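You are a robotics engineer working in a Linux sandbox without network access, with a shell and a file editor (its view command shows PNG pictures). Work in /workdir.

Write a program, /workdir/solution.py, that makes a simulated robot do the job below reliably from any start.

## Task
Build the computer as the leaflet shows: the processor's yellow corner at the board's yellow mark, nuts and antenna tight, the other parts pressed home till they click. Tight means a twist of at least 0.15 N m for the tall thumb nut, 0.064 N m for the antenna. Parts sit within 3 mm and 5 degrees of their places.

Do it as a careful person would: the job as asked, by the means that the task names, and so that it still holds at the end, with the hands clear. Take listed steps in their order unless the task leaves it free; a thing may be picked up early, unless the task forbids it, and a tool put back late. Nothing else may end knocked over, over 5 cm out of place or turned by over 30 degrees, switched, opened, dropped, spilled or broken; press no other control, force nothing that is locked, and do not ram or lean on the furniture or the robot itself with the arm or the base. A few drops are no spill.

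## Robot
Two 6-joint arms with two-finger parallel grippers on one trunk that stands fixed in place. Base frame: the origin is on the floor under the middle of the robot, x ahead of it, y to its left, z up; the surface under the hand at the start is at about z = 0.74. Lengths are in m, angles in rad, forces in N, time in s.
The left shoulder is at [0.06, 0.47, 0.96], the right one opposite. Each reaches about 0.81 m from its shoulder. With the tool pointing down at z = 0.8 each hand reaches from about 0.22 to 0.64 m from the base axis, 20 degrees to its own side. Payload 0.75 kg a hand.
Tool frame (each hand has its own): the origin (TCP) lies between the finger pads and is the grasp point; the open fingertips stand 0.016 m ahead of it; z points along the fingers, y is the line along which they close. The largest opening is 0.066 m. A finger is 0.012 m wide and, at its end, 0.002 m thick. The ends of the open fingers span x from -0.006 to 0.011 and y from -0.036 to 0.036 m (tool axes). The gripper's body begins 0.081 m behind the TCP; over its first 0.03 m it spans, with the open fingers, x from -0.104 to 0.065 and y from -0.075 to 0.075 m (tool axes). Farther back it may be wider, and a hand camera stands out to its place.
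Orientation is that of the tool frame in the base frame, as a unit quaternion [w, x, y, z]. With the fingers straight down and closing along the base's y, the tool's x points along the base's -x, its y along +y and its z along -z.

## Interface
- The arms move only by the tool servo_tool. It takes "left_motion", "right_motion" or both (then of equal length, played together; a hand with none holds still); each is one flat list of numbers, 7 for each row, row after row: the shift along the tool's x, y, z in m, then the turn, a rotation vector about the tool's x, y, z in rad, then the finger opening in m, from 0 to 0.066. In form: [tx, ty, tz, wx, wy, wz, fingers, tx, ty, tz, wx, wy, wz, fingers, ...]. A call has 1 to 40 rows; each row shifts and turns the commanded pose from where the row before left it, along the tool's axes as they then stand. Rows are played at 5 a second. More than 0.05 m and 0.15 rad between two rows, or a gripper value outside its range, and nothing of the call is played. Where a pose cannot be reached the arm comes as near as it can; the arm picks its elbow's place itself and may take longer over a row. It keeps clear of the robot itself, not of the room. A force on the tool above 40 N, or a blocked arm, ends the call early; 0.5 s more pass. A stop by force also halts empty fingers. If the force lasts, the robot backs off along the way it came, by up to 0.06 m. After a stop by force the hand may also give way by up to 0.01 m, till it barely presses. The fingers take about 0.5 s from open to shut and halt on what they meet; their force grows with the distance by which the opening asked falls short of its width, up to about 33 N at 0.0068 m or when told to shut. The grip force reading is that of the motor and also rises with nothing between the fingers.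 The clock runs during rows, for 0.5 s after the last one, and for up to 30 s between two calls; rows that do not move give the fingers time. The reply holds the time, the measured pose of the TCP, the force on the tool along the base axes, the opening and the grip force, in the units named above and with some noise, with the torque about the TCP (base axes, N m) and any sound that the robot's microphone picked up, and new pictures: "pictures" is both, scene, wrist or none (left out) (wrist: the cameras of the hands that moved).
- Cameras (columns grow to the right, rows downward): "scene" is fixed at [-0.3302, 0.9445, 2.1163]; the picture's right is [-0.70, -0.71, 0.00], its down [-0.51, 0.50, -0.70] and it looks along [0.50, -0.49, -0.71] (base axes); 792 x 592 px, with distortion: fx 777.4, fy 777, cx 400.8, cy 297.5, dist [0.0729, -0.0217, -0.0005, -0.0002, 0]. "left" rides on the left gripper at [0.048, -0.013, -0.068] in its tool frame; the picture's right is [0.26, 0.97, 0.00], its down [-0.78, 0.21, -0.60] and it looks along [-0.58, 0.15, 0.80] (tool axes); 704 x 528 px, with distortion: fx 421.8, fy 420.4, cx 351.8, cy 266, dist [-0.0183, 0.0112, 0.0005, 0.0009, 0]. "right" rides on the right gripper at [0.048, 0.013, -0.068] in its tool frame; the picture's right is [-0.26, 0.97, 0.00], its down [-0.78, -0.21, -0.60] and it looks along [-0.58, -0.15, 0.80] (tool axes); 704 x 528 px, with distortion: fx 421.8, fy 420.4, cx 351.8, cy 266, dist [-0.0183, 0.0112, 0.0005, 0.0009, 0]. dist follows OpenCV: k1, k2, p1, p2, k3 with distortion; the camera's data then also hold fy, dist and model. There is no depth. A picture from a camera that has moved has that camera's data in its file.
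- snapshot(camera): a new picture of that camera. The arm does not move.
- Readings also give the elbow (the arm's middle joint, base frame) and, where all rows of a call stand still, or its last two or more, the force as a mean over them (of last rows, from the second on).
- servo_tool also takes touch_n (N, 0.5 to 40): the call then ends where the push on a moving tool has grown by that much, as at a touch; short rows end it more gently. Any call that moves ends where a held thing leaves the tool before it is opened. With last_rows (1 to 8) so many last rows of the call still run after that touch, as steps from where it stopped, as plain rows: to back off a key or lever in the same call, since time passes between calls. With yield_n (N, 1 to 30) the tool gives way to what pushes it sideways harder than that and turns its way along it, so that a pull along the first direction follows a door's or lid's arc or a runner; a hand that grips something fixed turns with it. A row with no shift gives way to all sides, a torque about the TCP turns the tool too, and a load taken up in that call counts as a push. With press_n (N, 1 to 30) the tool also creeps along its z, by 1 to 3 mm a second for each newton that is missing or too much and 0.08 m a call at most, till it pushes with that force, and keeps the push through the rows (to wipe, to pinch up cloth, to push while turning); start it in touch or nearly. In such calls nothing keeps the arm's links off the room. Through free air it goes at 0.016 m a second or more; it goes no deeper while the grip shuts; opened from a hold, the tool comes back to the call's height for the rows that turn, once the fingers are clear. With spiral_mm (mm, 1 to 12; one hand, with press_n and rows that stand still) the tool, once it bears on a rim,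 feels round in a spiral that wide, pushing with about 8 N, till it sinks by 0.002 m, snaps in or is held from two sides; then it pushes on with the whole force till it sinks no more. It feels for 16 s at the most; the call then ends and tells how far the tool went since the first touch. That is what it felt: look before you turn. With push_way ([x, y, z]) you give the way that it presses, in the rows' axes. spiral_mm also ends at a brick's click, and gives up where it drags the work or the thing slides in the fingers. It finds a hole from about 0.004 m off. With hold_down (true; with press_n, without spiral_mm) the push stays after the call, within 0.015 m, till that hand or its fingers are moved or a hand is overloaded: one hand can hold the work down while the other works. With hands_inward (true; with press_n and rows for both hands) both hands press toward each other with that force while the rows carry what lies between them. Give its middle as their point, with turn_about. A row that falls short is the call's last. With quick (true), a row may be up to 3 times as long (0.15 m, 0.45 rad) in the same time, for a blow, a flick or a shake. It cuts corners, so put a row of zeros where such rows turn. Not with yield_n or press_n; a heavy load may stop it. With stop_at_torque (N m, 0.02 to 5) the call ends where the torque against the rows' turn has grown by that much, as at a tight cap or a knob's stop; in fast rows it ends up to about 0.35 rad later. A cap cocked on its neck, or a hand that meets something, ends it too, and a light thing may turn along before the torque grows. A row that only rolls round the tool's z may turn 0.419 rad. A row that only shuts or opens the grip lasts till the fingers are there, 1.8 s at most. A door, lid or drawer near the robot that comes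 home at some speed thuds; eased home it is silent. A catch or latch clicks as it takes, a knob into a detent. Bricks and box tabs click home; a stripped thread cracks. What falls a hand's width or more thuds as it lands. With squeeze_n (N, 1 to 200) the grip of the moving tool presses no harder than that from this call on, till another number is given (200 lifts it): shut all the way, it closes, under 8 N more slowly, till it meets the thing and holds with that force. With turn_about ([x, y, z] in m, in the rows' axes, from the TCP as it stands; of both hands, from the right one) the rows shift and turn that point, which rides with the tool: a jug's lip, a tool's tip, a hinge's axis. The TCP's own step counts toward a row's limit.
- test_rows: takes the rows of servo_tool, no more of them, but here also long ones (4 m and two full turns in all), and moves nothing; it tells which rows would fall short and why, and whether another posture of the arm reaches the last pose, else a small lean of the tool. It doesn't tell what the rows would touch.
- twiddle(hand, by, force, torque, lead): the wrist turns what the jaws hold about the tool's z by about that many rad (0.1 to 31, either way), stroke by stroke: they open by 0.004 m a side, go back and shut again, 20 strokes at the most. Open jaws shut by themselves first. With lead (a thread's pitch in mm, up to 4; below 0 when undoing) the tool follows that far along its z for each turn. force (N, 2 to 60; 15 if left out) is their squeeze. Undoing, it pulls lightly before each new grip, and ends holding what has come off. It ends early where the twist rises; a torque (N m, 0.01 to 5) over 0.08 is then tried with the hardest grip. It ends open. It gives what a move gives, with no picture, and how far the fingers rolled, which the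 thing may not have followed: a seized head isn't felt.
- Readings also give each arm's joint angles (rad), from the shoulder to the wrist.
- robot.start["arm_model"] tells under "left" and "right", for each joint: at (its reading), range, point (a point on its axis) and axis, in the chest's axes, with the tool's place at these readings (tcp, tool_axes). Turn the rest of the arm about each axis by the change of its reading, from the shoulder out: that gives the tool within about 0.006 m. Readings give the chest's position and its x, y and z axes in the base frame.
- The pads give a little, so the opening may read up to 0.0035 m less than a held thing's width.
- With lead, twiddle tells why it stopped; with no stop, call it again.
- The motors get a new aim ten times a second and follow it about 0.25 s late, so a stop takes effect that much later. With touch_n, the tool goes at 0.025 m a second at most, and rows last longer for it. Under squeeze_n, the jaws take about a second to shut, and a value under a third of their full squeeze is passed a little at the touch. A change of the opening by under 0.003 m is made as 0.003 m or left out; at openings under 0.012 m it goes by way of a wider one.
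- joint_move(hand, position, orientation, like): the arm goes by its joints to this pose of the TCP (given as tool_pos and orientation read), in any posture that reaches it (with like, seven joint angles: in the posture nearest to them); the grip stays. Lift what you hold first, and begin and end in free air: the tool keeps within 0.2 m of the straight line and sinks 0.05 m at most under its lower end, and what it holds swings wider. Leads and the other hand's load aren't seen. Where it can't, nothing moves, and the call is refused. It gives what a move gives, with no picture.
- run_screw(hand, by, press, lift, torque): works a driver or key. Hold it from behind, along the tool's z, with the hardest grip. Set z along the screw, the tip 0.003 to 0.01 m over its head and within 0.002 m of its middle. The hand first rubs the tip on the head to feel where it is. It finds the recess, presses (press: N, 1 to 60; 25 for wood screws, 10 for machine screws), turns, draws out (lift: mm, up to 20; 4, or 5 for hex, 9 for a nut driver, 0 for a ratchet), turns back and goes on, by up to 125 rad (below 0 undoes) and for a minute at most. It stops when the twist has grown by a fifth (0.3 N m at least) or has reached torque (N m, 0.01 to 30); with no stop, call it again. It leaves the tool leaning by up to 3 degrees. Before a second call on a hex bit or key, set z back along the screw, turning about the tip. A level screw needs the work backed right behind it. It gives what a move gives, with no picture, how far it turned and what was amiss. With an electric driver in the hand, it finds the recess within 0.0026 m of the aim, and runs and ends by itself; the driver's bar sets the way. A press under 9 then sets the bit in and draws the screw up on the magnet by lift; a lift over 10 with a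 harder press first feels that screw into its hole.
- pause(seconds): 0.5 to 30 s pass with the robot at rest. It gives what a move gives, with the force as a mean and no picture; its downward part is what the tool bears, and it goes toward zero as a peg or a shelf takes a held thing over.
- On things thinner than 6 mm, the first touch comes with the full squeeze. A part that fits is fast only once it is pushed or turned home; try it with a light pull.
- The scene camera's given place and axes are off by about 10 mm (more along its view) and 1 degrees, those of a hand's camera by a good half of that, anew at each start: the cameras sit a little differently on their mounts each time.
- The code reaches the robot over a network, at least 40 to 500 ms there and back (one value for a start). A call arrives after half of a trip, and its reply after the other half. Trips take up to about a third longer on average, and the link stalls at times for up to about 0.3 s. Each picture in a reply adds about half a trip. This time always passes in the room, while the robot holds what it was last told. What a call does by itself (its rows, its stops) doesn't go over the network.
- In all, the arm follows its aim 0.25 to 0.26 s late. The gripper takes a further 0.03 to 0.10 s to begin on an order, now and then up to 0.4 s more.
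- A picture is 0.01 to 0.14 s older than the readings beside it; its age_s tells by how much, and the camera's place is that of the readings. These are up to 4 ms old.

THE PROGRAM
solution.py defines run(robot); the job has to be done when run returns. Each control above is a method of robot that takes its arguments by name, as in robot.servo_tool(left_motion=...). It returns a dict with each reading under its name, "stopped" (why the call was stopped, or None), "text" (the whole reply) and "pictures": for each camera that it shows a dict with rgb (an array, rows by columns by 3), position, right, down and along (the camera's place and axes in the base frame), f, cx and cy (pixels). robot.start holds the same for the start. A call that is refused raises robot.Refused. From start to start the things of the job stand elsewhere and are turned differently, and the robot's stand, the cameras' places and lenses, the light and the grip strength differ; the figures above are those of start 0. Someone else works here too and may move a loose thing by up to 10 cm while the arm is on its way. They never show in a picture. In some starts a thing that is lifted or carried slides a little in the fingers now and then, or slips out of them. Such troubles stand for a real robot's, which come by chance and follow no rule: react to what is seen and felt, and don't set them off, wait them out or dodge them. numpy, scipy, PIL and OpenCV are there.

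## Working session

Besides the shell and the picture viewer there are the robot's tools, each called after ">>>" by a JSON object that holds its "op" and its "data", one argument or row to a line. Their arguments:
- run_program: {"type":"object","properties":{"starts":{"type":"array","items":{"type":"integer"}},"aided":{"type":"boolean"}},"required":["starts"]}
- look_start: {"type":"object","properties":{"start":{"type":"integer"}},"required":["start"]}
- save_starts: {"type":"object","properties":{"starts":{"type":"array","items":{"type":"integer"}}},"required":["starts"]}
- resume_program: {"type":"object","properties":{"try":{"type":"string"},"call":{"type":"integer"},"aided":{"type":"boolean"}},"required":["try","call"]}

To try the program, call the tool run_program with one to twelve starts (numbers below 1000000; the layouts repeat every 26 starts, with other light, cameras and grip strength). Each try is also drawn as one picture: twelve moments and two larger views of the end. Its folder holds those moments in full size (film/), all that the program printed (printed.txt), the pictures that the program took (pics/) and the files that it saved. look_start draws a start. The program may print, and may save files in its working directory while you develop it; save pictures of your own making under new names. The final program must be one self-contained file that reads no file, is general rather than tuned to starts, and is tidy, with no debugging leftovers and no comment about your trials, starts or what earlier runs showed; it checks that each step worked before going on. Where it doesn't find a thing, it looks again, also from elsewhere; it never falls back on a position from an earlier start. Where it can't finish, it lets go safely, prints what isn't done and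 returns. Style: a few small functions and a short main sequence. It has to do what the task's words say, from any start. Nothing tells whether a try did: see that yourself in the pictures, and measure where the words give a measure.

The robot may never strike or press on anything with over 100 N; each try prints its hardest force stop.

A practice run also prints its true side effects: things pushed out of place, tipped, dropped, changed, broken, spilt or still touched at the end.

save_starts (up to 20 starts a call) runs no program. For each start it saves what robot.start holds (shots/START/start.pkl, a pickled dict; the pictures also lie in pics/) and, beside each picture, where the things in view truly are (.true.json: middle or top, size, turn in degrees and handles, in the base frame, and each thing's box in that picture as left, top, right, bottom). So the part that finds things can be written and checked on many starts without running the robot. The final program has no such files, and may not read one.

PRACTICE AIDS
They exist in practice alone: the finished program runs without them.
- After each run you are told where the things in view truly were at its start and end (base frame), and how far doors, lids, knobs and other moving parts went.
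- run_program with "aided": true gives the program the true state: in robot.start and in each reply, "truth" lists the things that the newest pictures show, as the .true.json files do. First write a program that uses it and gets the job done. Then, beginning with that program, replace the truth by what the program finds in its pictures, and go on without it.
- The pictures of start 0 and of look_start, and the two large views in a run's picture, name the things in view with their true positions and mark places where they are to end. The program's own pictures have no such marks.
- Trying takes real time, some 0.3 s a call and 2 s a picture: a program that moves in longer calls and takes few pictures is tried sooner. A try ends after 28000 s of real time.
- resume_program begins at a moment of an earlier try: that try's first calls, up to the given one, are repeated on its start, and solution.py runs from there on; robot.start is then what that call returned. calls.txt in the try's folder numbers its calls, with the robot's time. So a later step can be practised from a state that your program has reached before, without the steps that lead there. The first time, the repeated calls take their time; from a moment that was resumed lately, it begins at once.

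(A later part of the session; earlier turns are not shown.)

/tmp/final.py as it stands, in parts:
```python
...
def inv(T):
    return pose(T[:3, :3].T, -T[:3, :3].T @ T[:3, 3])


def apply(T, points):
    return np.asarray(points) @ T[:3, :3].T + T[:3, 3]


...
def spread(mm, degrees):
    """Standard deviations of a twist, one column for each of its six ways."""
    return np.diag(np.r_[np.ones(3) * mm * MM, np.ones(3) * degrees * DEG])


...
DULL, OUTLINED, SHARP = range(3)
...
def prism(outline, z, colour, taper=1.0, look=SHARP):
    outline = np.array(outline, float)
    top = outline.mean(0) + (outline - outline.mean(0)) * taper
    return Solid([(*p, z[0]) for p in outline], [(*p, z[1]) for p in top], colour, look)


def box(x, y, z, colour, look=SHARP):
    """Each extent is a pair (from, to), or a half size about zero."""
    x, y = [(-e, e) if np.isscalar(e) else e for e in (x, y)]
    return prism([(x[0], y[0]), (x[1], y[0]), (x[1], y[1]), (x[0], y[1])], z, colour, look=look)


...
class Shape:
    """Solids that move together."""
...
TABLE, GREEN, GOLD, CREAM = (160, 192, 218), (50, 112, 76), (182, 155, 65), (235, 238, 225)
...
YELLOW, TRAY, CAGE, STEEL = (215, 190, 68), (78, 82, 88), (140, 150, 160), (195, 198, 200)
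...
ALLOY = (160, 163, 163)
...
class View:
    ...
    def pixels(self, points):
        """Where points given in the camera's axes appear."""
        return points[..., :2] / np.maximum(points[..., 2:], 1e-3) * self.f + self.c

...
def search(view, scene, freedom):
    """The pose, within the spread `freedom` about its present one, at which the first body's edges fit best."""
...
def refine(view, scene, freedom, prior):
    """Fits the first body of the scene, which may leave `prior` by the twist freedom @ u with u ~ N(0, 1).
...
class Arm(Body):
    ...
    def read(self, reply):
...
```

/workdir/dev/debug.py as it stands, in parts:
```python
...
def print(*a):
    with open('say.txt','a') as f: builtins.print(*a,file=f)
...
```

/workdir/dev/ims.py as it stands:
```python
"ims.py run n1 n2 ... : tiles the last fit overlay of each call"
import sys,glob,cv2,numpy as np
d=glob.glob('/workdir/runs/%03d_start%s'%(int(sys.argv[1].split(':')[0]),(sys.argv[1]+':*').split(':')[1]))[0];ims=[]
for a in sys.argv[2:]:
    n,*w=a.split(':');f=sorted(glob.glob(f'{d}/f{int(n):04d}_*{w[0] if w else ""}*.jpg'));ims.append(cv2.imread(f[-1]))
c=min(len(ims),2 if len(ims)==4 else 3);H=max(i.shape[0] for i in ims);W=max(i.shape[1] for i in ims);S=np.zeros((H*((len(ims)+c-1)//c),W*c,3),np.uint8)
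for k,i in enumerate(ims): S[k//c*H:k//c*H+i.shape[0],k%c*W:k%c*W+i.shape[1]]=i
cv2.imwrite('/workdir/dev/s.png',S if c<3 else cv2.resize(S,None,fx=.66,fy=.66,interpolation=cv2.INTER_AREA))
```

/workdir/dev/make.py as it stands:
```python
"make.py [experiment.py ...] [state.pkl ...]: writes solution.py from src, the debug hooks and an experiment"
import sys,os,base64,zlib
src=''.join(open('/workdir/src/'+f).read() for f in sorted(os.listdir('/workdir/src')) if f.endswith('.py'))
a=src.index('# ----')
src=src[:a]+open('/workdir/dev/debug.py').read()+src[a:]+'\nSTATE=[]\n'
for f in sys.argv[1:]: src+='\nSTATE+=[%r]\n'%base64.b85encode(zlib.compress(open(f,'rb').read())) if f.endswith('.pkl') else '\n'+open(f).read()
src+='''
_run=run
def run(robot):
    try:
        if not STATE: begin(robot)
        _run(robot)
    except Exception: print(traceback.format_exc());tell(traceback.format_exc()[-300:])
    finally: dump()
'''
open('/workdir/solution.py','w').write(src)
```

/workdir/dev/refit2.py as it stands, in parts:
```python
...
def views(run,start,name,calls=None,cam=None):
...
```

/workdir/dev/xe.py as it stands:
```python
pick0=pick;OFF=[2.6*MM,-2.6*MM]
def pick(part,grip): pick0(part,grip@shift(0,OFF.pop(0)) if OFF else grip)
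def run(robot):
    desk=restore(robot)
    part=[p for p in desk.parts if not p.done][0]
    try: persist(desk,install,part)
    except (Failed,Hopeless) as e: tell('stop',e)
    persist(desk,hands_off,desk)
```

```bash
cd /workdir && python3 dev/ims.py 055:221 95:stand 97:stand 97:processor 118:processor && python3 -c "
import cv2;im=cv2.imread('dev/s.png');cv2.imwrite('dev/s.png',cv2.resize(im,None,fx=.98,fy=.98,interpolation=cv2.INTER_AREA))"; cat src/e_*; cat src/d_*
```

```text
# ---------------------------------------------------------------- what is known, and how well

def planar(mm, degrees):
    return spread(np.array([mm, mm, 0]), np.array([0, 0, degrees]))


class Body:
    """Something rigid whose pose `local` in the frame of its parent is estimated."""

    def __init__(self, world, name, solids=None):
        self.world, self.name, self.shape = world, name, solids and Shape(solids)
        self.parent = self.local = None
        self.slots = slice(len(world.cov), len(world.cov) + 6)
        world.cov = np.pad(world.cov, (0, 6))
        world.bodies.append(self)

    def put(self, parent, local, doubt):
        self.parent, self.local = parent, local
        self.world.cov[self.slots], self.world.cov[:, self.slots] = 0, 0
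        self.loosen(doubt)

    def loosen(self, doubt):
        self.world.cov[self.slots, self.slots] += doubt @ doubt.T

    def doubts(self):
        """By how much it may have moved since it was last seen: as a rule, and at worst."""
        return [spread(0, 0)]

    def correct(self, change):
        self.local = moved(self.local, change)

    def known(self):
        return self.local is not None and (self.parent is None or self.parent.known())

    def pose(self):
        return self.parent.pose() @ self.local if self.parent else self.local

    def jacobian(self):
        """Its twist, in its own axes, for a change of the whole estimate."""
        J = adjoint(inv(self.local)) @ self.parent.jacobian() if self.parent else np.zeros((6, len(self.world.cov)))
        J[:, self.slots] += np.eye(6)
        return J

    def family(self):
        """The body and what stands in it or is held by it."""
        return [self] + [b for b in self.world.bodies if b.parent is self and b.shape and b.local is not None]

    def whole(self):
        return Shape(self.shape.solids + [s.placed(b.local) for b in self.family()[1:] for s in b.shape.solids])


class World:
    """A Kalman filter over the poses of all things, the arms' joint errors and the cameras' mounts."""

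    def __init__(self):
        self.bodies, self.cov = [], np.zeros((0, 0))

    def scene(self, without=()):
        return [(b.shape, b.pose()) for b in self.bodies if b.shape and b.known() and b not in without]

    def estimate(self):
        return self.cov.copy(), [dict(vars(b)) for b in self.bodies]

    def restore(self, estimate):
        self.cov = estimate[0].copy()
        for body, state in zip(self.bodies, estimate[1]):
            vars(body).update(state)

    def measure(self, view, body, least):
        """Searches a picture for a body; gives the share of its edges that fit, and learns from them if it is at least `least`."""
        view.T, T = view.camera.pose(), body.pose()
        scene = [(body.whole(), T)] + self.scene(body.family())
        J = body.jacobian() - adjoint(inv(T) @ view.T) @ view.camera.jacobian()
        freedom = np.linalg.cholesky(J @ self.cov @ J.T + spread(0.1, 0.04) ** 2)
        scene[0] = (scene[0][0], search(view, scene, freedom))
        share, count, u, left = refine(view, scene, freedom, T)
        DEBUG(view, scene, body, share, count, u)
        share *= count >= 20 and norm(u) < 6
        if share >= least:
            gain = np.linalg.solve(freedom, J @ self.cov).T
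            self.cov = self.cov - gain @ (np.eye(6) - left) @ gain.T
            for b in self.bodies:
                if b.local is not None:
                    b.correct(gain[b.slots] @ u)
        return share

    def fit(self, body, *views, doubts=None, least=0.35):
        """Fits a body to pictures of one moment, allowing for the least doubt that explains them; gives the best share, or 0."""
        before = after = self.estimate()
        best = [0.0]
        for doubt in doubts or body.doubts():
            if np.mean(best) < 0.65:
                body.loosen(doubt)
                shares = [self.measure(view, body, least) for view in views]
                if max(shares) >= least and np.mean(shares) > 1.15 * np.mean(best):
                    best, after = shares, self.estimate()
                self.restore(before)
        self.restore(after)
        return max(best)

# ---------------------------------------------------------------- seeing

CHROMA = 2.0 * np.eye(3) - 1.0 / 3


class View:
    """One picture without its distortion. T is the camera's pose in the base frame."""

    def __init__(self, picture, T, gain=1.0, camera=None):
        self.T, self.camera = T, camera
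        self.f, self.c = np.array([picture["f"], picture["fy"]]), np.array([picture["cx"], picture["cy"]])
        K = np.array([[self.f[0], 0, self.c[0]], [0, self.f[1], self.c[1]], [0, 0, 1]])
        self.size = np.array(picture["rgb"].shape[1::-1])
        maps = cv2.initUndistortRectifyMap(K, np.array(picture["dist"], float), None, K, tuple(self.size), cv2.CV_32F)
        rgb = cv2.remap(np.float32(picture["rgb"]), *maps, cv2.INTER_CUBIC, borderMode=cv2.BORDER_REPLICATE)
        self.rgb = np.float32(rgb * gain)
        self.blurs = {}

    def blurred(self, sigma):
        if sigma not in self.blurs:
            self.blurs[sigma] = cv2.GaussianBlur(self.rgb, (0, 0), sigma) @ np.float32(CHROMA)
        return self.blurs[sigma]

    def sample(self, pixels, sigma):
        flat = np.float32(pixels.reshape(len(pixels), -1, 2))
        colours = cv2.remap(self.blurred(sigma), flat, None, cv2.INTER_LINEAR, borderMode=cv2.BORDER_REPLICATE)
        return colours.reshape(*pixels.shape[:-1], 3)

    def pixels(self, points):
        """Where points given in the camera's axes appear."""
        return points[..., :2] / np.maximum(points[..., 2:], 1e-3) * self.f + self.c

    def rays(self, pixels):
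        return np.c_[(pixels - self.c) / self.f, np.ones(len(pixels))]

    def ground(self, pixels, height):
        """Where pixels lie on a level plane that far above the table."""
        rays = self.rays(pixels) @ self.T[:3, :3].T
        return self.T[:3, 3] + rays * ((TABLE_Z + height - self.T[2, 3]) / np.minimum(rays[:, 2], -1e-3))[:, None]

    def inside(self, pixels, margin=4):
        return np.all((pixels > margin) & (pixels < self.size - 1 - margin), -1)


def render(view, scene, pixels):
    """Nearness (1 / depth), colour and owner of what `scene`, pairs of shape and pose, shows at pixels."""
    rays = view.rays(pixels)
    near, owner = np.zeros(len(rays)), np.full(len(rays), -1)
    colour = np.tile(np.array(TABLE, float), (len(rays), 1))
    u, v = np.ascontiguousarray(pixels.T)
    for index, (shape, T) in enumerate(scene):
        C = inv(view.T) @ T
        eye, corners = inv(C)[:3, 3], apply(C, shape.corners)
        seen = view.pixels(corners)
        low, high = np.minimum.reduceat(seen, shape.first_corner), np.maximum.reduceat(seen, shape.first_corner)
        shown = np.maximum.reduceat(corners[:, 2], shape.first_corner) > 0
        shown &= np.all((high > pixels.min(0)) & (low < pixels.max(0)), 1)
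        for k in np.flatnonzero(shown):
            solid = shape.solids[k]
            mine = np.flatnonzero((u > low[k, 0]) & (u < high[k, 0]) & (v > low[k, 1]) & (v < high[k, 1]))
            room = solid.offsets - solid.normals @ eye
            front = room < 0
            if not len(mine) or not front.any():
                continue
            w = (solid.normals @ C[:3, :3].T / room[:, None]) @ rays[mine].T
            enter = w[front].min(0)
            hit = enter > np.maximum(w[~front].max(0), near[mine])
            up = (solid.normals[front] @ T[2, :3])[w[front][:, hit].argmin(0)]
            near[mine[hit]], owner[mine[hit]] = enter[hit], index
            colour[mine[hit]] = solid.colour * (0.68 + 0.32 * np.maximum(up, -0.5))[:, None]
    return near, colour, owner


class Edges:
    """Points on the visible edges of the first body of a scene, with the step in colour expected across them."""

    def __init__(self, view, scene, spacing=4.0, most=900, margin=4):
        shape, T = scene[0]
        C = inv(view.T) @ T
        facing = (shape.offsets < shape.normals @ inv(C)[:3, 3])[shape.edge_faces].sum(1)
        ends = apply(C, shape.edges)
        ids = np.flatnonzero((facing > 0) & (facing <= shape.looks))
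        depth = np.maximum(ends[ids, :, 2].mean(1), 0.04)
        length = norm(ends[ids, 1] - ends[ids, 0], axis=1) / depth * view.f[0]
        count = np.clip(np.round(length / spacing), length > 1.5, 150).astype(int)
        along = (np.arange(count.sum()) - np.repeat(np.cumsum(count) - count, count) + 0.5) / np.repeat(count, count)
        ids = np.repeat(ids, count)
        way = ends[ids, 1] - ends[ids, 0]
        points = ends[ids, 0] + way * along[:, None]
        pixels = view.pixels(points)
        tangent = view.pixels(points + way * 1e-3) - pixels
        across = tangent[:, ::-1] * (-1, 1) / (norm(tangent, axis=1)[:, None] + 1e-12)
        keep = np.flatnonzero((points[:, 2] > 0.015) & view.inside(pixels, margin))
        step = np.zeros((len(points), 3))
        if len(keep):
            p, a = pixels[keep], across[keep]
            near, colour, owner = render(view, scene, np.r_[p, p + 1.2 * a, p - 1.2 * a])
            near, colour, owner = near.reshape(3, -1), colour.reshape(3, -1, 3), owner.reshape(3, -1)
            step[keep] = (colour[1] - colour[2]) @ CHROMA
            clear = (near[0] * (points[keep, 2] - 0.2 * MM) < 1) & np.any(owner[1:] == 0, 0)
            keep = keep[clear & (norm(step[keep], axis=1) > 0.15 * colour[1:].mean((0, 2)) + 12)]
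        if len(keep) > most:
            keep = keep[np.linspace(0, len(keep) - 1, most).astype(int)]
        self.points, self.across, self.step = apply(inv(C), points[keep]), across[keep], step[keep]
        self.ids, self.along, self.count = ids[keep], along[keep], len(keep)

    def response(self, change):
        """How well changes in colour (edge points first, colour last) agree with the expected steps."""
        size = norm(self.step, axis=1)
        along = np.einsum("n...c,nc->n...", change, np.float32(self.step / size[:, None]))
        agreement = along / (np.sqrt(np.einsum("...c,...c", change, change)) + 4)
        return (along.T / size).T * np.abs(agreement)

    def flow(self, view, C):
        """Pixels of the points with the body at C in the camera's axes, and their change per twist."""
        points = apply(C, self.points)
        n = self.across * view.f / points[:, 2:]
        pull = np.c_[n, -np.sum(n * points[:, :2], 1) / points[:, 2]] @ C[:3, :3]
        return view.pixels(points), np.c_[pull, np.cross(self.points, pull)]

    def match(self, view, pixels, reach):
        """Distance across each edge to the best step in the picture, and how good that step is."""
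        offsets = np.arange(-reach - 1.5, reach + 1.6, 0.5)
        line = view.sample(pixels[:, None] + self.across[:, None] * offsets[:, None], 0.7)
        offsets, score = offsets[2:-2], self.response(line[:, 4:] - line[:, :-4])
        left, middle, right = score[:, :-2], score[:, 1:-1], score[:, 2:]
        peaks = np.clip(middle / 0.22, 0, 1) * (middle >= left) * (middle > right)
        best = np.argmax((peaks + 0.3 * middle * (peaks > 0)) * np.exp(-0.5 * (offsets[1:-1] / reach) ** 2), 1)
        left, middle, right, peaks = [a[np.arange(self.count), best] for a in (left, middle, right, peaks)]
        fine = 0.25 * (left - right) / np.minimum(left - 2 * middle + right, -1e-6)
        return offsets[1:-1][best] + np.clip(fine, -0.25, 0.25), peaks * view.inside(pixels)


def search(view, scene, freedom):
    """The pose, within the spread `freedom` about its present one, at which the first body's edges fit best."""
    T, rng = scene[0][1], np.random.default_rng(0)
    edges = Edges(view, scene, 5.0, 220, -30)
    if edges.count < 10:
        return T
    C = inv(view.T) @ T
    sways, ways = np.linalg.svd(edges.flow(view, C)[1] @ freedom / np.sqrt(edges.count), full_matrices=False)[1:]
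    if norm(sways) < 1.2:
        return T
    freedom, pool, scale, width = freedom @ ways.T, np.zeros((1, 6)), np.ones(6), np.clip(norm(sways) / 3, 1.0, 12)
    tries = 12000 if sways[2] > 12 else 1200
    while True:
        pool = np.r_[pool, pool[rng.integers(len(pool), size=tries)] + rng.normal(size=(tries, 6)) * scale * (sways > 0.5)]
        twists = pool @ freedom.T
        turned = C[:3, :3] @ Rotation.from_rotvec(twists[:, 3:]).as_matrix()
        points = (edges.points @ turned.reshape(-1, 3).T).reshape(edges.count, -1, 3) + apply(C, twists[:, :3])
        pixels, across = view.pixels(points), edges.across[:, None] * max(width, 1.2)
        sigma = max(0.7, round(width * 0.6))
        change = view.sample(pixels + across, sigma) - view.sample(pixels - across, sigma)
        score = np.clip(edges.response(change) / 0.4, -0.3, 1).mean(0) - 0.003 * np.sum(pool ** 2, 1)
        pool = pool[np.argsort(-score)[:20]]
        if width < 0.9:
            return moved(T, freedom @ pool[0])
        scale = np.minimum(0.6, 1.2 * width / (sways + 1e-6))
        width, tries = width * 0.65, np.clip(tries // 2, 400, 2000)


def refine(view, scene, freedom, prior):
    """Fits the first body of the scene, which may leave `prior` by the twist freedom @ u with u ~ N(0, 1).

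    Gives the share of its edge points that fit, their number, u and the covariance of u.
    """
    u = np.linalg.solve(freedom, twist_of(inv(prior) @ scene[0][1]))
    for step, reach in enumerate((4, 2.5, 1.5, 1.5)):
        edges = Edges(view, scene) if step % 2 == 0 else edges
        if not edges.count:
            return 0.0, 0, u, np.eye(6)
        pixels, flow = edges.flow(view, inv(view.T) @ scene[0][1])
        (distance, good), J, du = edges.match(view, pixels, reach), flow @ freedom, 0 * u
        for _ in range(6):
            weight = 0.5 * good / (1 + ((distance - J @ du) / (0.45 * reach)) ** 2) ** 2
            normal = J.T @ (J * weight[:, None]) + np.eye(6)
            du = np.linalg.solve(normal, J.T @ (weight * distance) - u)
        u = u + du
        scene[0] = (scene[0][0], moved(prior, freedom @ u))
    return np.mean(good * (np.abs(distance) < 1.2)), edges.count, u, np.linalg.inv(normal)


def hues(rgb):
    """Colours in units in which about 1 is a clear difference, whatever the shade."""
    total = rgb.sum(-1) + 60
    return np.stack([np.log(total) / 0.4, (rgb[..., 0] - rgb[..., 1]) / total / 0.05, (rgb[..., 1] - rgb[..., 2]) / total / 0.05], -1)


def likeness(seen, expected):
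    size = 1 + 0.2 * norm(expected[..., 1:], axis=-1)
    return np.exp(-0.5 * np.sum((seen - expected) ** 2, -1) / size ** 2)


def stencil(view, shape, T):
    """Points (in its own axes) that show a shape and the table round it, their hues and their weights."""
    corners = view.pixels(apply(inv(view.T) @ T, shape.corners))
    low, high = corners.min(0), corners.max(0)
    grid = np.stack(np.meshgrid(*np.linspace(low - 0.2 * (high - low), high + 0.2 * (high - low), 22).T), -1).reshape(-1, 2)
    near, colour, owner = render(view, [(shape, T)], grid)
    on = owner == 0
    points = np.where(on[:, None], apply(view.T, view.rays(grid) / np.maximum(near, 1e-3)[:, None]), view.ground(grid, 0))
    round_it = cv2.dilate(np.uint8(on).reshape(22, 22), np.ones((5, 5))).ravel() > on
    kind = np.unique(np.round(hues(colour) / 2), axis=0, return_inverse=True)[1].ravel()
    weight = on / np.sqrt(np.bincount(kind)[kind])
    weight = 0.7 * weight / max(weight.sum(), 1e-9) + 0.3 * round_it / max(round_it.sum(), 1)
    keep = np.flatnonzero(weight)[::2]
    return apply(inv(T), points[keep]), hues(colour[keep]), weight[keep] / weight[keep].sum()


def spot(view, shape, yaws, scene, count=3):
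    """The likeliest poses of a shape on the table by the colours of a picture, where `scene` hides nothing."""
    step = np.clip(np.min((shape.high - shape.low)[:2]) / 7, 4 * MM, 16 * MM)
    places = np.stack(np.meshgrid(np.arange(0.2, 0.9, step), np.arange(-0.7, 0.7, step), TABLE_Z), -1).reshape(-1, 3)
    pixels = view.pixels(apply(inv(view.T), places + (shape.high + shape.low) * Z / 2))
    shown = view.inside(pixels) & (norm(places - view.T[:3, 3], axis=1) < 0.62)
    places, pixels = places[shown], pixels[shown]
    colours = hues(cv2.GaussianBlur(view.rgb, (0, 0), 1.0))
    busy = cv2.dilate(np.uint8(likeness(colours, hues(np.array(TABLE))) < 0.6), np.ones((7, 7)))
    places = places[busy[tuple(np.int32(pixels).T[::-1])] > 0]
    grid = np.stack(np.meshgrid(*[np.arange(0, n, 4.0) for n in view.size]), -1)
    free = render(view, scene, grid.reshape(-1, 2))[2].reshape(grid.shape[:2]) < 0
    colours[..., 0] += 99 * (cv2.resize(np.uint8(free), tuple(view.size), interpolation=cv2.INTER_NEAREST) == 0)
    cells, found = np.unique(np.round(places / 0.25), axis=0, return_inverse=True)[1].ravel(), []
    for here in (places[cells == k] for k in np.unique(cells)):
        for yaw in yaws:
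            points, expected, weight = stencil(view, shape, on_table(*here.mean(0)[:2], yaw))
            pixels = view.pixels(apply(inv(view.T), points @ rot(Z * yaw).T) + (here @ view.T[:3, :3])[:, None])
            seen = cv2.remap(colours, np.float32(pixels), None, cv2.INTER_NEAREST, borderValue=99)
            score = (likeness(seen, np.float32(expected)) + 0.35 * (seen[..., 0] > 90)) @ weight
            found += [(score[k], *here[k, :2], yaw) for k in np.argsort(-score)[:30]]
    best = []
    for score, x, y, yaw in sorted(found, reverse=True):
        if len(best) < count and all(norm((x, y) - T[:2, 3]) > 4 * step or abs(wrap(yaw - yaw_of(T))) > 1 for _, T in best):
            best.append((score, on_table(x, y, yaw)))
    return best
```

View /workdir/dev/s.png

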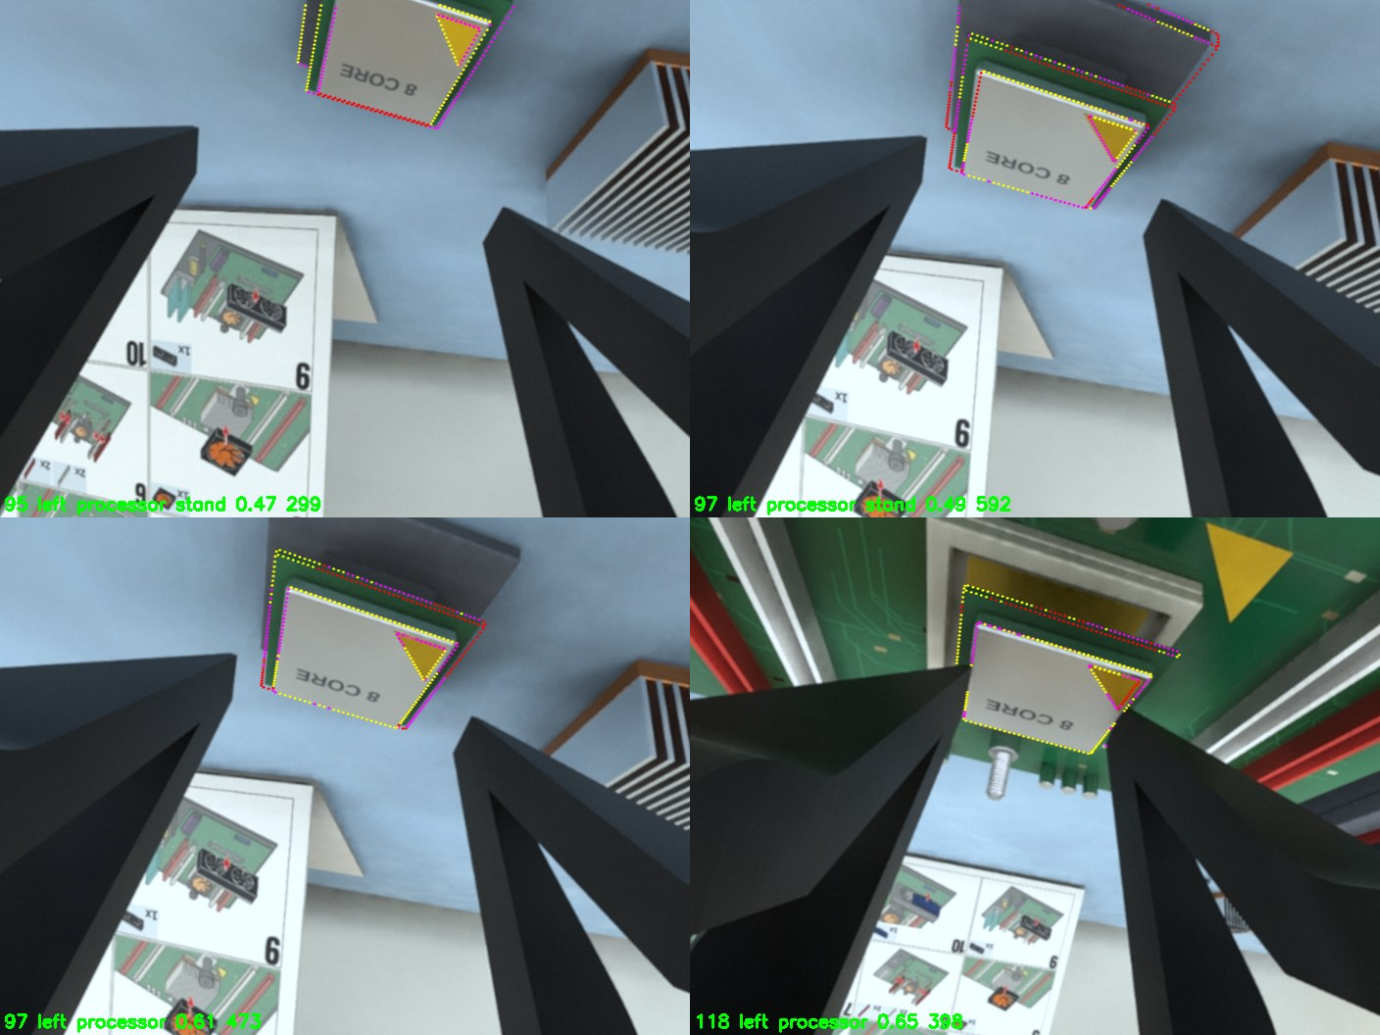

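```bash
cd /workdir && sed -i 's/OFF=\[2.6\*MM,-2.6\*MM\]/OFF=[-2.6*MM,-3*MM]/' dev/xe.py && python3 dev/make.py dev/xe.py runs/052_start221/k93.pkl; ls dev
```

```text
ba0.py
base0.py
base1.py
bl.pkl
board.pkl
cal0.py
cal1.pkl
cal1.py
cal2.py
cam.py
debug.py
dry.py
ed.py
fake.py
final.py
fing.pkl
fing0.py
fing2.pkl
fr.py
fr2.py
fr3.py
holds.py
ims.py
kin.py
lay.pkl
lay.py
lg.py
lib.py
lint.py
m
make.py
mboard.py
mboard2.py
mboard3.py
mfing.py
mpart.py
obs_board.pkl
p4.py
p5.py
pics.py
plan_plot.py
plang.py
plans.py
plot.py
reach0.py
refit.py
refit2.py
s.png
s2.png
say.sh
setup0.py
sheet.py
slid.py
sp.py
state.py
steps.py
t.py
t2.py
t3.sh
tau.py
tb.py
tcal.py
tcal2.py
watches.py
world.py
wstats.py
x1.py
x10.py
x11.py
x12.py
x13.py
x2.py
x3.py
x4.py
x5.py
x6.py
x7.py
x8.py
x9.py
xa.py
xb.py
xc.py
xd.py
xe.py
xp.py
```

>>> {"op": "resume_program", "data": {
  "try": "052_start221",
  "call": 93,
  "aided": true
}}

```text
start 221: the program ran to its end; ended at 302 s after 70 calls; force stops 0; side effects: none; picture: runs/056_start221/film.png
truly, at the start (base frame, m): processor middle [0.685, 0.243, 0.759], turned -111.0 degrees; cooler middle [0.732, 0.33, 0.754], turned -101.0 degrees; tall thumb nut middle [0.631, 0.393, 0.76], turned -60.0 degrees; tall thumb nut middle [0.61, 0.302, 0.76], turned -124.0 degrees; cooler fan middle [0.776, 0.436, 0.748], turned -95.0 degrees; red memory stick middle [0.498, 0.303, 0.763], turned -86.0 degrees; white memory stick middle [0.495, 0.341, 0.763], turned -86.0 degrees; white memory stick middle [0.501, 0.265, 0.763], turned -86.0 degrees; red memory stick middle [0.504, 0.227, 0.763], turned -86.0 degrees; graphics card middle [0.707, -0.326, 0.782], turned -95.0 degrees; sound card middle [0.658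, -0.321, 0.773], turned -95.0 degrees; teal drive middle [0.543, -0.23, 0.794], turned -81.0 degrees; teal drive middle [0.55, -0.278, 0.794], turned -81.0 degrees; purple heat sink middle [0.491, -0.362, 0.748], turned -70.0 degrees; yellow flash stick middle [0.385, -0.131, 0.77], turned -121.0 degrees; antenna middle [0.355, -0.182, 0.801], turned -121.0 degrees
truly, at the end (base frame, m): processor middle [0.434, 0.071, 0.766], turned -88.0 degrees; cooler middle [0.732, 0.33, 0.754], turned -101.0 degrees; tall thumb nut middle [0.61, 0.302, 0.76], turned -124.0 degrees; cooler fan middle [0.776, 0.436, 0.748], turned -95.0 degrees; red memory stick middle [0.504, 0.227, 0.763], turned -86.0 degrees; graphics card middle [0.707, -0.326, 0.782], turned -95.0 degrees; sound card middle [0.658, -0.321, 0.773], turned -95.0 degrees; teal drive middle [0.543, -0.23, 0.794], turned -81.0 degrees; teal drive middle [0.55, -0.278, 0.794], turned -81.0 degrees; purple heat sink middle [0.491, -0.362, 0.748], turned -70.0 degrees; yellow flash stick middle [0.375, -0.163, 0.77], turned -132.0 degrees; antenna middle [0.335, -0.207, 0.801], turned -131.0 degrees; memory holder middle [0.499, 0.284, 0.75], turned -86.0 degrees; antenna holder middle [0.355, -0.185, 0.751], turned -132.0 degrees; drive holder middle [0.546, -0.254, 0.751], turned -81.0 degrees
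108 mishap the fingers have missed the processor
calls 163 pictures 16 clock 302.4 cpu 5
```

```bash
cd /workdir && cat runs/056_start221/say.txt | cut -c1-160 | grep -v "haul\|board" | head -50
```

```text
   . plan [ -5.7   0.   22.4   0.  -30.    0. ] 0.0 [-0.34  0.99  1.   -0.05  0.62  0.  ] [-0.97  0.73  1.51  0.66  0.71 -1.5 ]
   . left travel [0.676 0.243 0.808] spare 0.007 2
   . fit 95 left processor stand 0.44 363 u 2.0 [-1.2  1.  -1.3  0.   0.2  0.2]
   . fit 95 left processor stand 0.44 364 u 0.3 [-1.8  0.5 -0.2 -0.   0.   0.2]
   . fit 95 left processor 0.48 338 u 1.9 [-0.5 -0.4  0.8  0.4  0.1  0.1]
   . fit 95 left processor 0.52 336 u 0.7 [-1.  -0.4  0.8  0.7  1.7  0.5]
   . fit 97 left processor stand 0.51 625 u 2.5 [-0.6  0.1 -0.6 -0.   0.   0.1]
   . fit 97 left processor stand 0.5 625 u 1.7 [-0.6  0.1 -0.5  0.   0.   0.2]
   . fit 97 left processor 0.64 458 u 2.1 [ 0.2 -0.1  0.  -0.9 -1.4 -0.6]
   . at grip [ 0.3  0.8 -0.1 -0.2 -0.5  0.2]
narrow # 106 p [675.3 243.9 780.2] lag [-0.  4.  0.  8.  2. -2.] F [-4.4  2.2  2. ] gap 36.0
   . on ledge [-1.5  0.1 -1.7  0.1 -0.4 -0.2]
shut # 108 p [675.4 243.5 780.1] lag [-1. 14. -5.  4.  9. -1.] F [-19.    7.1   3.1] gap 26.0
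108 mishap the fingers have missed the processor
== kept 108 mishap  t 206.6
   . plan [ -5.7   0.   22.4   0.  -30.    0. ] 0.0 [-0.34  0.99  1.   -0.05  0.62  0.  ] [-0.97  0.73  1.51  0.66  0.71 -1.5 ]
   . left travel [0.675 0.243 0.809] spare 0.008 1
   . fit 116 left processor stand 0.51 233 u 1.6 [ 0.6 -0.8  0.2 -0.  -0.1  0. ]
   . fit 116 left processor stand 0.53 232 u 0.8 [ 1.2 -0.4 -0.5 -0.   0.1  0.9]
   . fit 116 left processor 0.5 215 u 1.0 [ 0.1 -0.   0.2 -0.1 -0.3  0.5]
   . fit 118 left processor stand 0.5 606 u 1.8 [-0.3 -0.  -0.5  0.   0.  -0.1]
   . fit 118 left processor stand 0.51 609 u 1.4 [-0.4 -0.  -0.4  0.   0.  -0.2]
   . fit 118 left processor 0.65 462 u 0.6 [ 0.   0.  -0.3 -0.1  0.1 -0.1]
   . fit 118 left processor 0.64 461 u 0.1 [ 0.1  0.  -0.3 -0.1  0.1 -0.1]
   . at grip [ 1.1 -0.5  0.9  0.1  0.6  0.1]
narrow # 124 p [674.4 242.7 779.2] lag [  0. -26.  -2.  -3.   2.   9.] F [16.7 -5.  -4.8] gap 36.0
   . on ledge [ 0.4 -0.1  0.2 -0.   0.1 -0.4]
shut # 126 p [674.3 243.  777.8] lag [  0. -21.   2.  -2.   0.   7.] F [13.4 -4.  -0.4] gap 32.8
shut # 127 p [674.2 243.  777.9] lag [  0. -21.   1.  -2.   1.   7.] F [11.3 -4.4  0.1] gap 32.8
== kept 131 picked processor t 239.9
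   . left travel [0.425 0.069 0.812] spare 0.0069 2
   . watch 15
   . right travel [ 0.428 -0.068  0.876] spare 0.007 1
   . right travel [ 0.428 -0.068  0.876] spare 0.007 1
   . fit 134 right processor 0.61 137 u 3.5 [ 2.4 -0.4 -2.9  0.5 -1.2 -0.3]
   . fit 134 left processor 0.63 380 u 4.8 [ 0.1 -2.5  1.4 -1.1  0.1  0.3]
   . fit 134 right processor 0.66 133 u 1.1 [ 2.5  0.3 -3.2  1.4 -2.1  0.1]
   . fit 134 left processor 0.57 378 u 4.5 [ 0.1 -2.7  1.7 -1.   0.9  1.2]
  > 134 [ 3.1 -0.3 30.3  0.3 -0.6  0.4] [ 4.7 -2.9 27.5 -0.1 -1.8  0.7] 0.63 F [-0.5  0.7  2.7] true z 50 [-3.4  0.9 -1.6] 1
   . fit 136 right processor 0.48 130 u 0.5 [ 0.1 -0.  -0.2  0.  -0.   0. ]
   . fit 136 left processor 0.64 401 u 1.2 [ 0.1 -0.1  0.2 -0.  -0.3  0.1]
   . fit 136 right processor 0.47 130 u 0.1 [ 0.2 -0.  -0.2  0.   0.1  0.1]
   . fit 136 left processor 0.64 399 u 1.2 [ 0.  -0.1  0.3  0.1 -0.4  0.1]
  > 136 [-0.1 -1.2  7.8 -0.1 -0.2  0.2] [ 0.3 -0.5  7.1 -0.1 -0.4  0.4] 0.64 F [ 0.2 -3.2  2.9] true z 30 [-2.8  1.3 -1.9] 1
   . fit 141 right processor 0.61 123 u 1.1 [ 0.1 -0.1 -0.5  0.1  0.   0. ]
   . fit 141 left processor 0.58 405 u 1.7 [ 0.1  0.1  0.4  0.1 -0.1  0.1]
   . fit 141 right processor 0.61 122 u 0.3 [ 0.1 -0.2 -0.6 -0.1 -0.5 -0.1]
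   . fit 141 left processor 0.57 402 u 2.0 [0.  0.2 0.6 0.5 0.3 0.3]
  > 141 [-0.8  1.2  5.   0.4  0.1 -0.1] [-0.8  0.9  5.   0.6 -0.   0. ] 0.61 F [-7.1 11.7  1.5] true z 27 [-2.7  0.7 -1.1] 2
   . fit 147 right processor 0.72 114 u 1.1 [-0.5 -0.   0.   0.1  0.1  0. ]
```

```bash
cd /workdir && cat dev/refit.py; cat dev/refit2.py; sed -n 1,84p src/b_*; ls runs/052_start208/pics | head -5
```

```text
"helpers: refit a model on the pictures of runs"
import glob,json
exec(open('/workdir/dev/mpart.py').read())
GAIN={}
def views(run,name,calls=None,cam=None):
    d=glob.glob(f'/workdir/runs/{run:03d}*')[0];D=pickle.load(open(d+'/log.pkl','rb'));out=[]
    for side in ('left','right'):
        if cam and cam!=side: continue
        ls=[l for l in D['log'] if l['args'].get('pictures')=='wrist' and side+'_motion' in l['args']]
        fs=sorted(glob.glob(f'{d}/pics/*_{side}.png'),key=lambda f:int(f.split('/')[-1].split('_')[0]))[-len(ls):] if ls else []
        for l,f in zip(ls,fs):
            fit=[x for x in D['fits'] if x['n']==l['n'] and x['cam']==side]
            mine=[x for x in fit if x['name']==name]
            if not mine or (calls and l['n'] not in calls): continue
            p=json.load(open(f[:-3]+'json'));p['rgb']=cv2.imread(f)[...,::-1]
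            ks=glob.glob(d+'/k*.pkl') or glob.glob('/workdir/runs/*_'+d.split('_')[-1]+'/k*.pkl');g=pickle.load(open(ks[0],'rb'))['gains'];g=g[sorted(g)[side=='right']]
            v=View(p,mine[-1]['T'],g);v.T0=mine[-1]['B'];v.n=l['n'];v.q=mine[-1]['share']
            mount=inv(toolT(l['r'],side))@camT(p)
            v.extra=[(Shape(hand(l['r'][side+'_finger_gap']+.002)),v.T@inv(mount))];v.fits={x['name']:v.T@inv(x['T'])@x['B'] for x in fit};out.append(v)
    return out
"helpers: refit a model on the pictures of runs (dir given)"
import glob,json
exec(open('/workdir/dev/mpart.py').read())
def views(run,start,name,calls=None,cam=None):
    d=f'/workdir/runs/{run:03d}_start{start}';D=pickle.load(open(d+'/log.pkl','rb'));out=[]
    for side in ('left','right'):
        if cam and cam!=side: continue
        ls=[l for l in D['log'] if l['args'].get('pictures')=='wrist' and side+'_motion' in l['args']]
        fs=sorted(glob.glob(f'{d}/pics/*_{side}.png'),key=lambda f:int(f.split('/')[-1].split('_')[0]))[-len(ls):] if ls else []
        for l,f in zip(ls,fs):
            fit=[x for x in D['fits'] if x['n']==l['n'] and x['cam']==side]
            mine=[x for x in fit if x['name']==name]
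            if not mine or (calls and l['n'] not in calls): continue
            p=json.load(open(f[:-3]+'json'));p['rgb']=cv2.imread(f)[...,::-1]
            ks=glob.glob(d+'/k*.pkl');g=pickle.load(open(ks[0],'rb'))['gains'];g=g[sorted(g)[side=='right']]
            v=View(p,mine[0]['T'],g);v.T0=mine[0]['B'];v.n=l['n'];v.q=mine[0]['share'];v.side=side;v.file=f
            mount=inv(toolT(l['r'],side))@camT(p)
            v.extra=[(Shape(hand(l['r'][side+'_finger_gap']+.002)),v.T@inv(mount))];v.fits={x['name']:v.T@inv(x['T'])@x['B'] for x in fit};out.append(v)
    return out

# ---------------------------------------------------------------- shapes

DULL, OUTLINED, SHARP = range(3)


class Solid:
    """A convex piece between two rings of corners (mm), with a colour. Pictures show none of its edges, its outline or all."""

    def __init__(self, lower, upper, colour, look=SHARP):
        lower, upper = np.array(lower, float) * MM, np.array(upper, float) * MM
        n = len(lower)
        ring, after = np.arange(n), (np.arange(n) + 1) % n
        self.corners, self.colour, self.look = np.r_[lower, upper], np.array(colour, float), look
        sides = np.cross(upper[after] - lower, upper - lower[after])
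        caps = [np.cross(c - c[0], c[after] - c[0]).sum(0) for c in (lower, upper)]
        normals = np.r_[sides, caps]
        middles = np.r_[(lower + upper + lower[after] + upper[after]) / 4, [lower.mean(0), upper.mean(0)]]
        normals *= np.sign(np.sum(normals * (middles - self.corners.mean(0)), 1))[:, None]
        self.normals = normals / norm(normals, axis=1)[:, None]
        self.offsets = np.sum(self.normals * middles, 1)
        self.edges = self.corners[np.r_[np.c_[ring, after], np.c_[ring, after] + n, np.c_[after, after + n]]]
        self.edge_faces = np.r_[np.c_[ring, ring * 0 + n], np.c_[ring, ring * 0 + n + 1], np.c_[ring, after]]

    def placed(self, T):
        twin = copy.copy(self)
        twin.corners, twin.edges, twin.normals = apply(T, self.corners), apply(T, self.edges), self.normals @ T[:3, :3].T
        twin.offsets = self.offsets + twin.normals @ T[:3, 3]
        return twin


def prism(outline, z, colour, taper=1.0, look=SHARP):
    outline = np.array(outline, float)
    top = outline.mean(0) + (outline - outline.mean(0)) * taper
    return Solid([(*p, z[0]) for p in outline], [(*p, z[1]) for p in top], colour, look)


def box(x, y, z, colour, look=SHARP):
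    """Each extent is a pair (from, to), or a half size about zero."""
    x, y = [(-e, e) if np.isscalar(e) else e for e in (x, y)]
    return prism([(x[0], y[0]), (x[1], y[0]), (x[1], y[1]), (x[0], y[1])], z, colour, look=look)


def post(x, y, radius, z, colour, taper=1.0, sides=20, look=SHARP):
    a = np.arange(sides) * 2 * np.pi / sides
    return prism(np.c_[x + radius * np.cos(a), y + radius * np.sin(a)], z, colour, taper, look)


def frame(x, y, inner, outer, z, colour, floor=None):
    """Four walls round a pocket, whose bottom may have a colour of its own."""
    (a, b), (c, d) = inner, outer
    pieces = [((-c, -a), (-d, d)), ((a, c), (-d, d)), ((-a, a), (-d, -b)), ((-a, a), (b, d))]
    walls = [box(np.add(u, x), np.add(v, y), z, colour) for u, v in pieces]
    return walls + ([box((x - a, x + a), (y - b, y + b), (z[0], z[1] - 2.5), floor, DULL)] if floor else [])


def pierced(x, radius, half, z, colour, sides=16):
    """A plate with a round hole in its middle."""
    a = np.arange(sides + 1) * 2 * np.pi / sides
    rays = np.c_[np.cos(a), np.sin(a)]
    inner, outer = rays * radius + (x, 0), rays / np.abs(rays).max(1)[:, None] * half + (x, 0)
    return [prism([inner[k], outer[k], outer[k + 1], inner[k + 1]], z, colour) for k in range(sides)]


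class Shape:
    """Solids that move together."""

    def __init__(self, solids):
        self.solids = solids
        self.first_face = first = np.cumsum([0] + [len(s.normals) for s in solids])[:-1]
        self.corners = np.concatenate([s.corners for s in solids])
        self.first_corner = np.cumsum([0] + [len(s.corners) for s in solids])[:-1]
        self.normals = np.concatenate([s.normals for s in solids])
        self.offsets = np.concatenate([s.offsets for s in solids])
        self.edges = np.concatenate([s.edges for s in solids])
        self.edge_faces = np.concatenate([s.edge_faces + k for s, k in zip(solids, first)])
        a, b = self.normals[self.edge_faces.T]
        self.looks = np.minimum(np.concatenate([[s.look] * len(s.edges) for s in solids]), np.where(np.sum(a * b, 1) > 0.8, OUTLINED, SHARP))
        self.low, self.high = self.corners.min(0), self.corners.max(0)

    def distance(self, points):
        """How far points lie outside the shape, at least."""
        beyond = points @ self.normals.T - self.offsets
        return np.maximum.reduceat(beyond, self.first_face, 1).min(1)
000_left.json
000_left.png
000_right.json
000_right.png
000_scene.json
```

```bash
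cd /workdir && cat dev/mpart.py | head -60; python3 - <<'E'
exec(open('/workdir/dev/refit2.py').read())
ims=[]
for s in (208,212,216,221):
    vs=views(52,s,'processor')
    vs=[v for v in vs if v.side=='left'][-4:-3]+[v for v in vs if v.side=='right'][1:2] if s!=221 else vs[-2:]
    for v in vs:
        c=v.pixels(apply(inv(v.T)@v.T0,np.array([0,0,.003]))).astype(int);r=90 if v.side=='left' else 60
        im=cv2.getRectSubPix(np.clip(v.rgb,0,255).astype(np.uint8),(2*r,2*r),tuple(map(float,c)))
        ims.append(cv2.resize(im,(345,345),interpolation=cv2.INTER_CUBIC)[...,::-1])
while len(ims)<8: ims.append(ims[0]*0)
cv2.imwrite('/workdir/dev/s.png',np.vstack([np.hstack(ims[0::2]),np.hstack(ims[1::2])]))
E
```

```text
import sys
exec(open('/workdir/dev/lib.py').read())
import inspect
PAR={};CNT={}
def F(x):
    fr=sys._getframe(1)
    while fr.f_code.co_name.startswith('<'): fr=fr.f_back
    k=f'{fr.f_code.co_name}.{fr.f_lineno%100}.{fr.f_lasti}={x}'
    return PAR.setdefault(k,x)
def at(s,x=0,y=0,z=0): return [k.placed(shift(x*MM,y*MM,z*MM)) for k in s]
def tpose(truth,*words):
    ts=[t for t in truth if any(w in t['name'] if len(w)>6 or w!='cooler' else t['name']=='cooler' for w in words)]
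    return on_table(*np.mean([t['centre'] for t in ts],0)[:2],(ts[0]['yaw']+90)*DEG)
def fitgroup(builder,views,T0,iters=8,free=spread(1.5,.5),first=spread(np.array([6,6,2]),np.array([.7,.7,2])),sig=3,show=2,cols=2,crop=True):
    def build(P):
        PAR.update(P);return [Shape(builder())]
    build({});P=dict(PAR);sh=build(P)[0];obs=[]
    for v in views:
        t0=getattr(v,'T0',T0)
        T=search(v,[(sh,t0)]+v.extra,first)
        obs.append(dict(view=v,T=[T],extra=v.extra,free=lambda o:[free]))
    bundle(build,P,obs,iters,{k:sig for k in P},reach=(8,6,5,4,3,2.5,2,1.5))
    sh=build(P)[0];ims=[]
    for o in obs:
        v=o['view'];print((twist_of(inv(getattr(v,'T0',T0))@o['T'][0])/np.repeat([MM,DEG],3)).round(1))
        px=v.pixels(apply(inv(v.T)@o['T'][0],sh.corners));lo=np.clip(px.min(0)-25,0,v.size);hi=np.clip(px.max(0)+25,0,v.size)
        s=min(3,440/(hi-lo).max())
        ims.append(overlay(v,[(sh,o['T'][0])]+v.extra,[0],s,(*lo,*hi)))
    tile(ims,cols)
    # colours
    acc={}
    for o in obs:
        v=o['view'];g=np.stack(np.meshgrid(*[np.arange(2,n-2,2.) for n in v.size]),-1).reshape(-1,2)
        keys=sorted({tuple(s.colour) for s in sh.solids})
        near,col,own=render(v,[(sh,o['T'][0])]+v.extra,g)
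        for k in keys:
            f=col.sum(1)/sum(k);m=(own==0)&(norm(col/f[:,None]-k,axis=1)<.01)&(f<=1.001)&(f>.5)
            if m.sum()>10: acc.setdefault(k,[]).append(np.median(v.rgb[np.int32(g[m,1]),np.int32(g[m,0])]/f[m,None],0))
    for k,a in acc.items(): print(np.int32(k),"seen",np.median(a,0).round(),end="; ")
    return obs
def load(run,ids):
    data,truth=pickle.load(open(f'/workdir/runs/{run}/data.pkl','rb'));out=[]
    for i in ids:
        d=data[i];v=View(d['pic'],d['T'],d['gain']);v.extra=[(Shape(hand(d['gap'])),d['tool'])];out.append(v)
    return out,truth
def load5(ids):
    L=pickle.load(open('/workdir/runs/005_start0/log.pkl','rb'));L=[l for l in L if l['r'].get('pictures')]
    return L
```

View /workdir/dev/s.png

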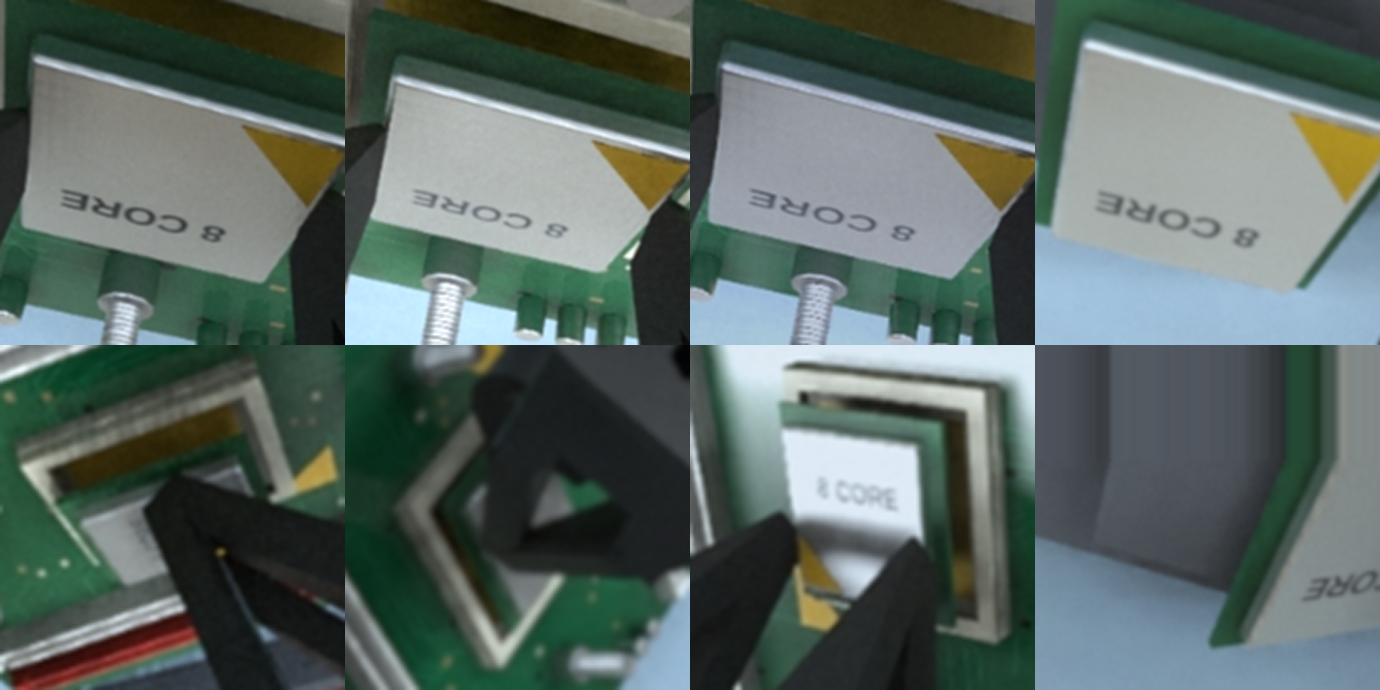

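```bash
cd /workdir && cat > dev/mchip.py <<'E'
exec(open('/workdir/dev/refit2.py').read())
VS=[]
for s in (208,211,212,215,216,218,221,223,224,226,228,231):
    vs=views(52,s,'processor');L=[v for v in vs if v.side=='left'];R=[v for v in vs if v.side=='right']
    VS+=L[:4]+L[-1:]+R[:2]
def score(sol):
    sh=Shape(sol);out=[]
    for v in VS:
        sc=[(sh,v.T0)]+v.extra;fr=spread(1.0,1.5);sc[0]=(sh,search(v,sc,fr));r=refine(v,sc,fr,v.T0);out.append((r[0],r[1],v.side=='left'))
    o=np.array(out);return [round(o[o[:,2]==k,0].mean(),3) for k in (1,0)],o[:,1].mean().round()
def chip(h=16.6,g=5.4,t=5.5,tp=1.0,a=14.9,b=4.6,z=6.0,w=20,lo=1.5,hi=2.75,look=SHARP,side=SHARP):
    return [box(18, 18, (0, lo), GOLD, DULL), box(w, w, (lo, hi), GREEN,side), box(h, h, (hi, g), GREEN, DULL),
            prism([(-h,-h),(h,-h),(h,h),(-h,h)],(g,t),ALLOY,tp,look), prism([(-a, a), (-b, a), (-a, b)], (z, z+.05), YELLOW)]
if __name__=='__main__':
  print(len(VS),'base',score(chip()))
  for kw in [dict(t=6,look=OUTLINED),dict(t=6,tp=.97,look=OUTLINED),dict(t=6,g=5,look=OUTLINED),dict(t=6,g=5,h=16.3,look=OUTLINED),dict(t=6,g=5,h=16,look=OUTLINED),dict(t=5.9,g=4.6,h=16,look=OUTLINED),dict(side=OUTLINED),dict(h=16.3),dict(a=15.2),dict(b=4.2),dict(b=5)]:
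    print(kw,score(chip(**kw)),flush=True)
E
time python3 dev/mchip.py
```

```text
81 base ([np.float64(0.51), np.float64(0.386)], np.float64(364.0))
{'t': 6, 'look': 1} ([np.float64(0.502), np.float64(0.35)], np.float64(315.0))
{'t': 6, 'tp': 0.97, 'look': 1} ([np.float64(0.469), np.float64(0.35)], np.float64(319.0))
{'t': 6, 'g': 5, 'look': 1} ([np.float64(0.473), np.float64(0.339)], np.float64(316.0))
{'t': 6, 'g': 5, 'h': 16.3, 'look': 1} ([np.float64(0.453), np.float64(0.345)], np.float64(318.0))
{'t': 6, 'g': 5, 'h': 16, 'look': 1} ([np.float64(0.443), np.float64(0.347)], np.float64(320.0))
{'t': 5.9, 'g': 4.6, 'h': 16, 'look': 1} ([np.float64(0.421), np.float64(0.338)], np.float64(321.0))
{'side': 1} ([np.float64(0.541), np.float64(0.43)], np.float64(317.0))
{'h': 16.3} ([np.float64(0.518), np.float64(0.392)], np.float64(366.0))
{'a': 15.2} ([np.float64(0.532), np.float64(0.386)], np.float64(364.0))
{'b': 4.2} ([np.float64(0.486), np.float64(0.384)], np.float64(367.0))
{'b': 5} ([np.float64(0.503), np.float64(0.388)], np.float64(359.0))
real	0m42.458s
user	1m17.298s
sys	0m1.170s
```

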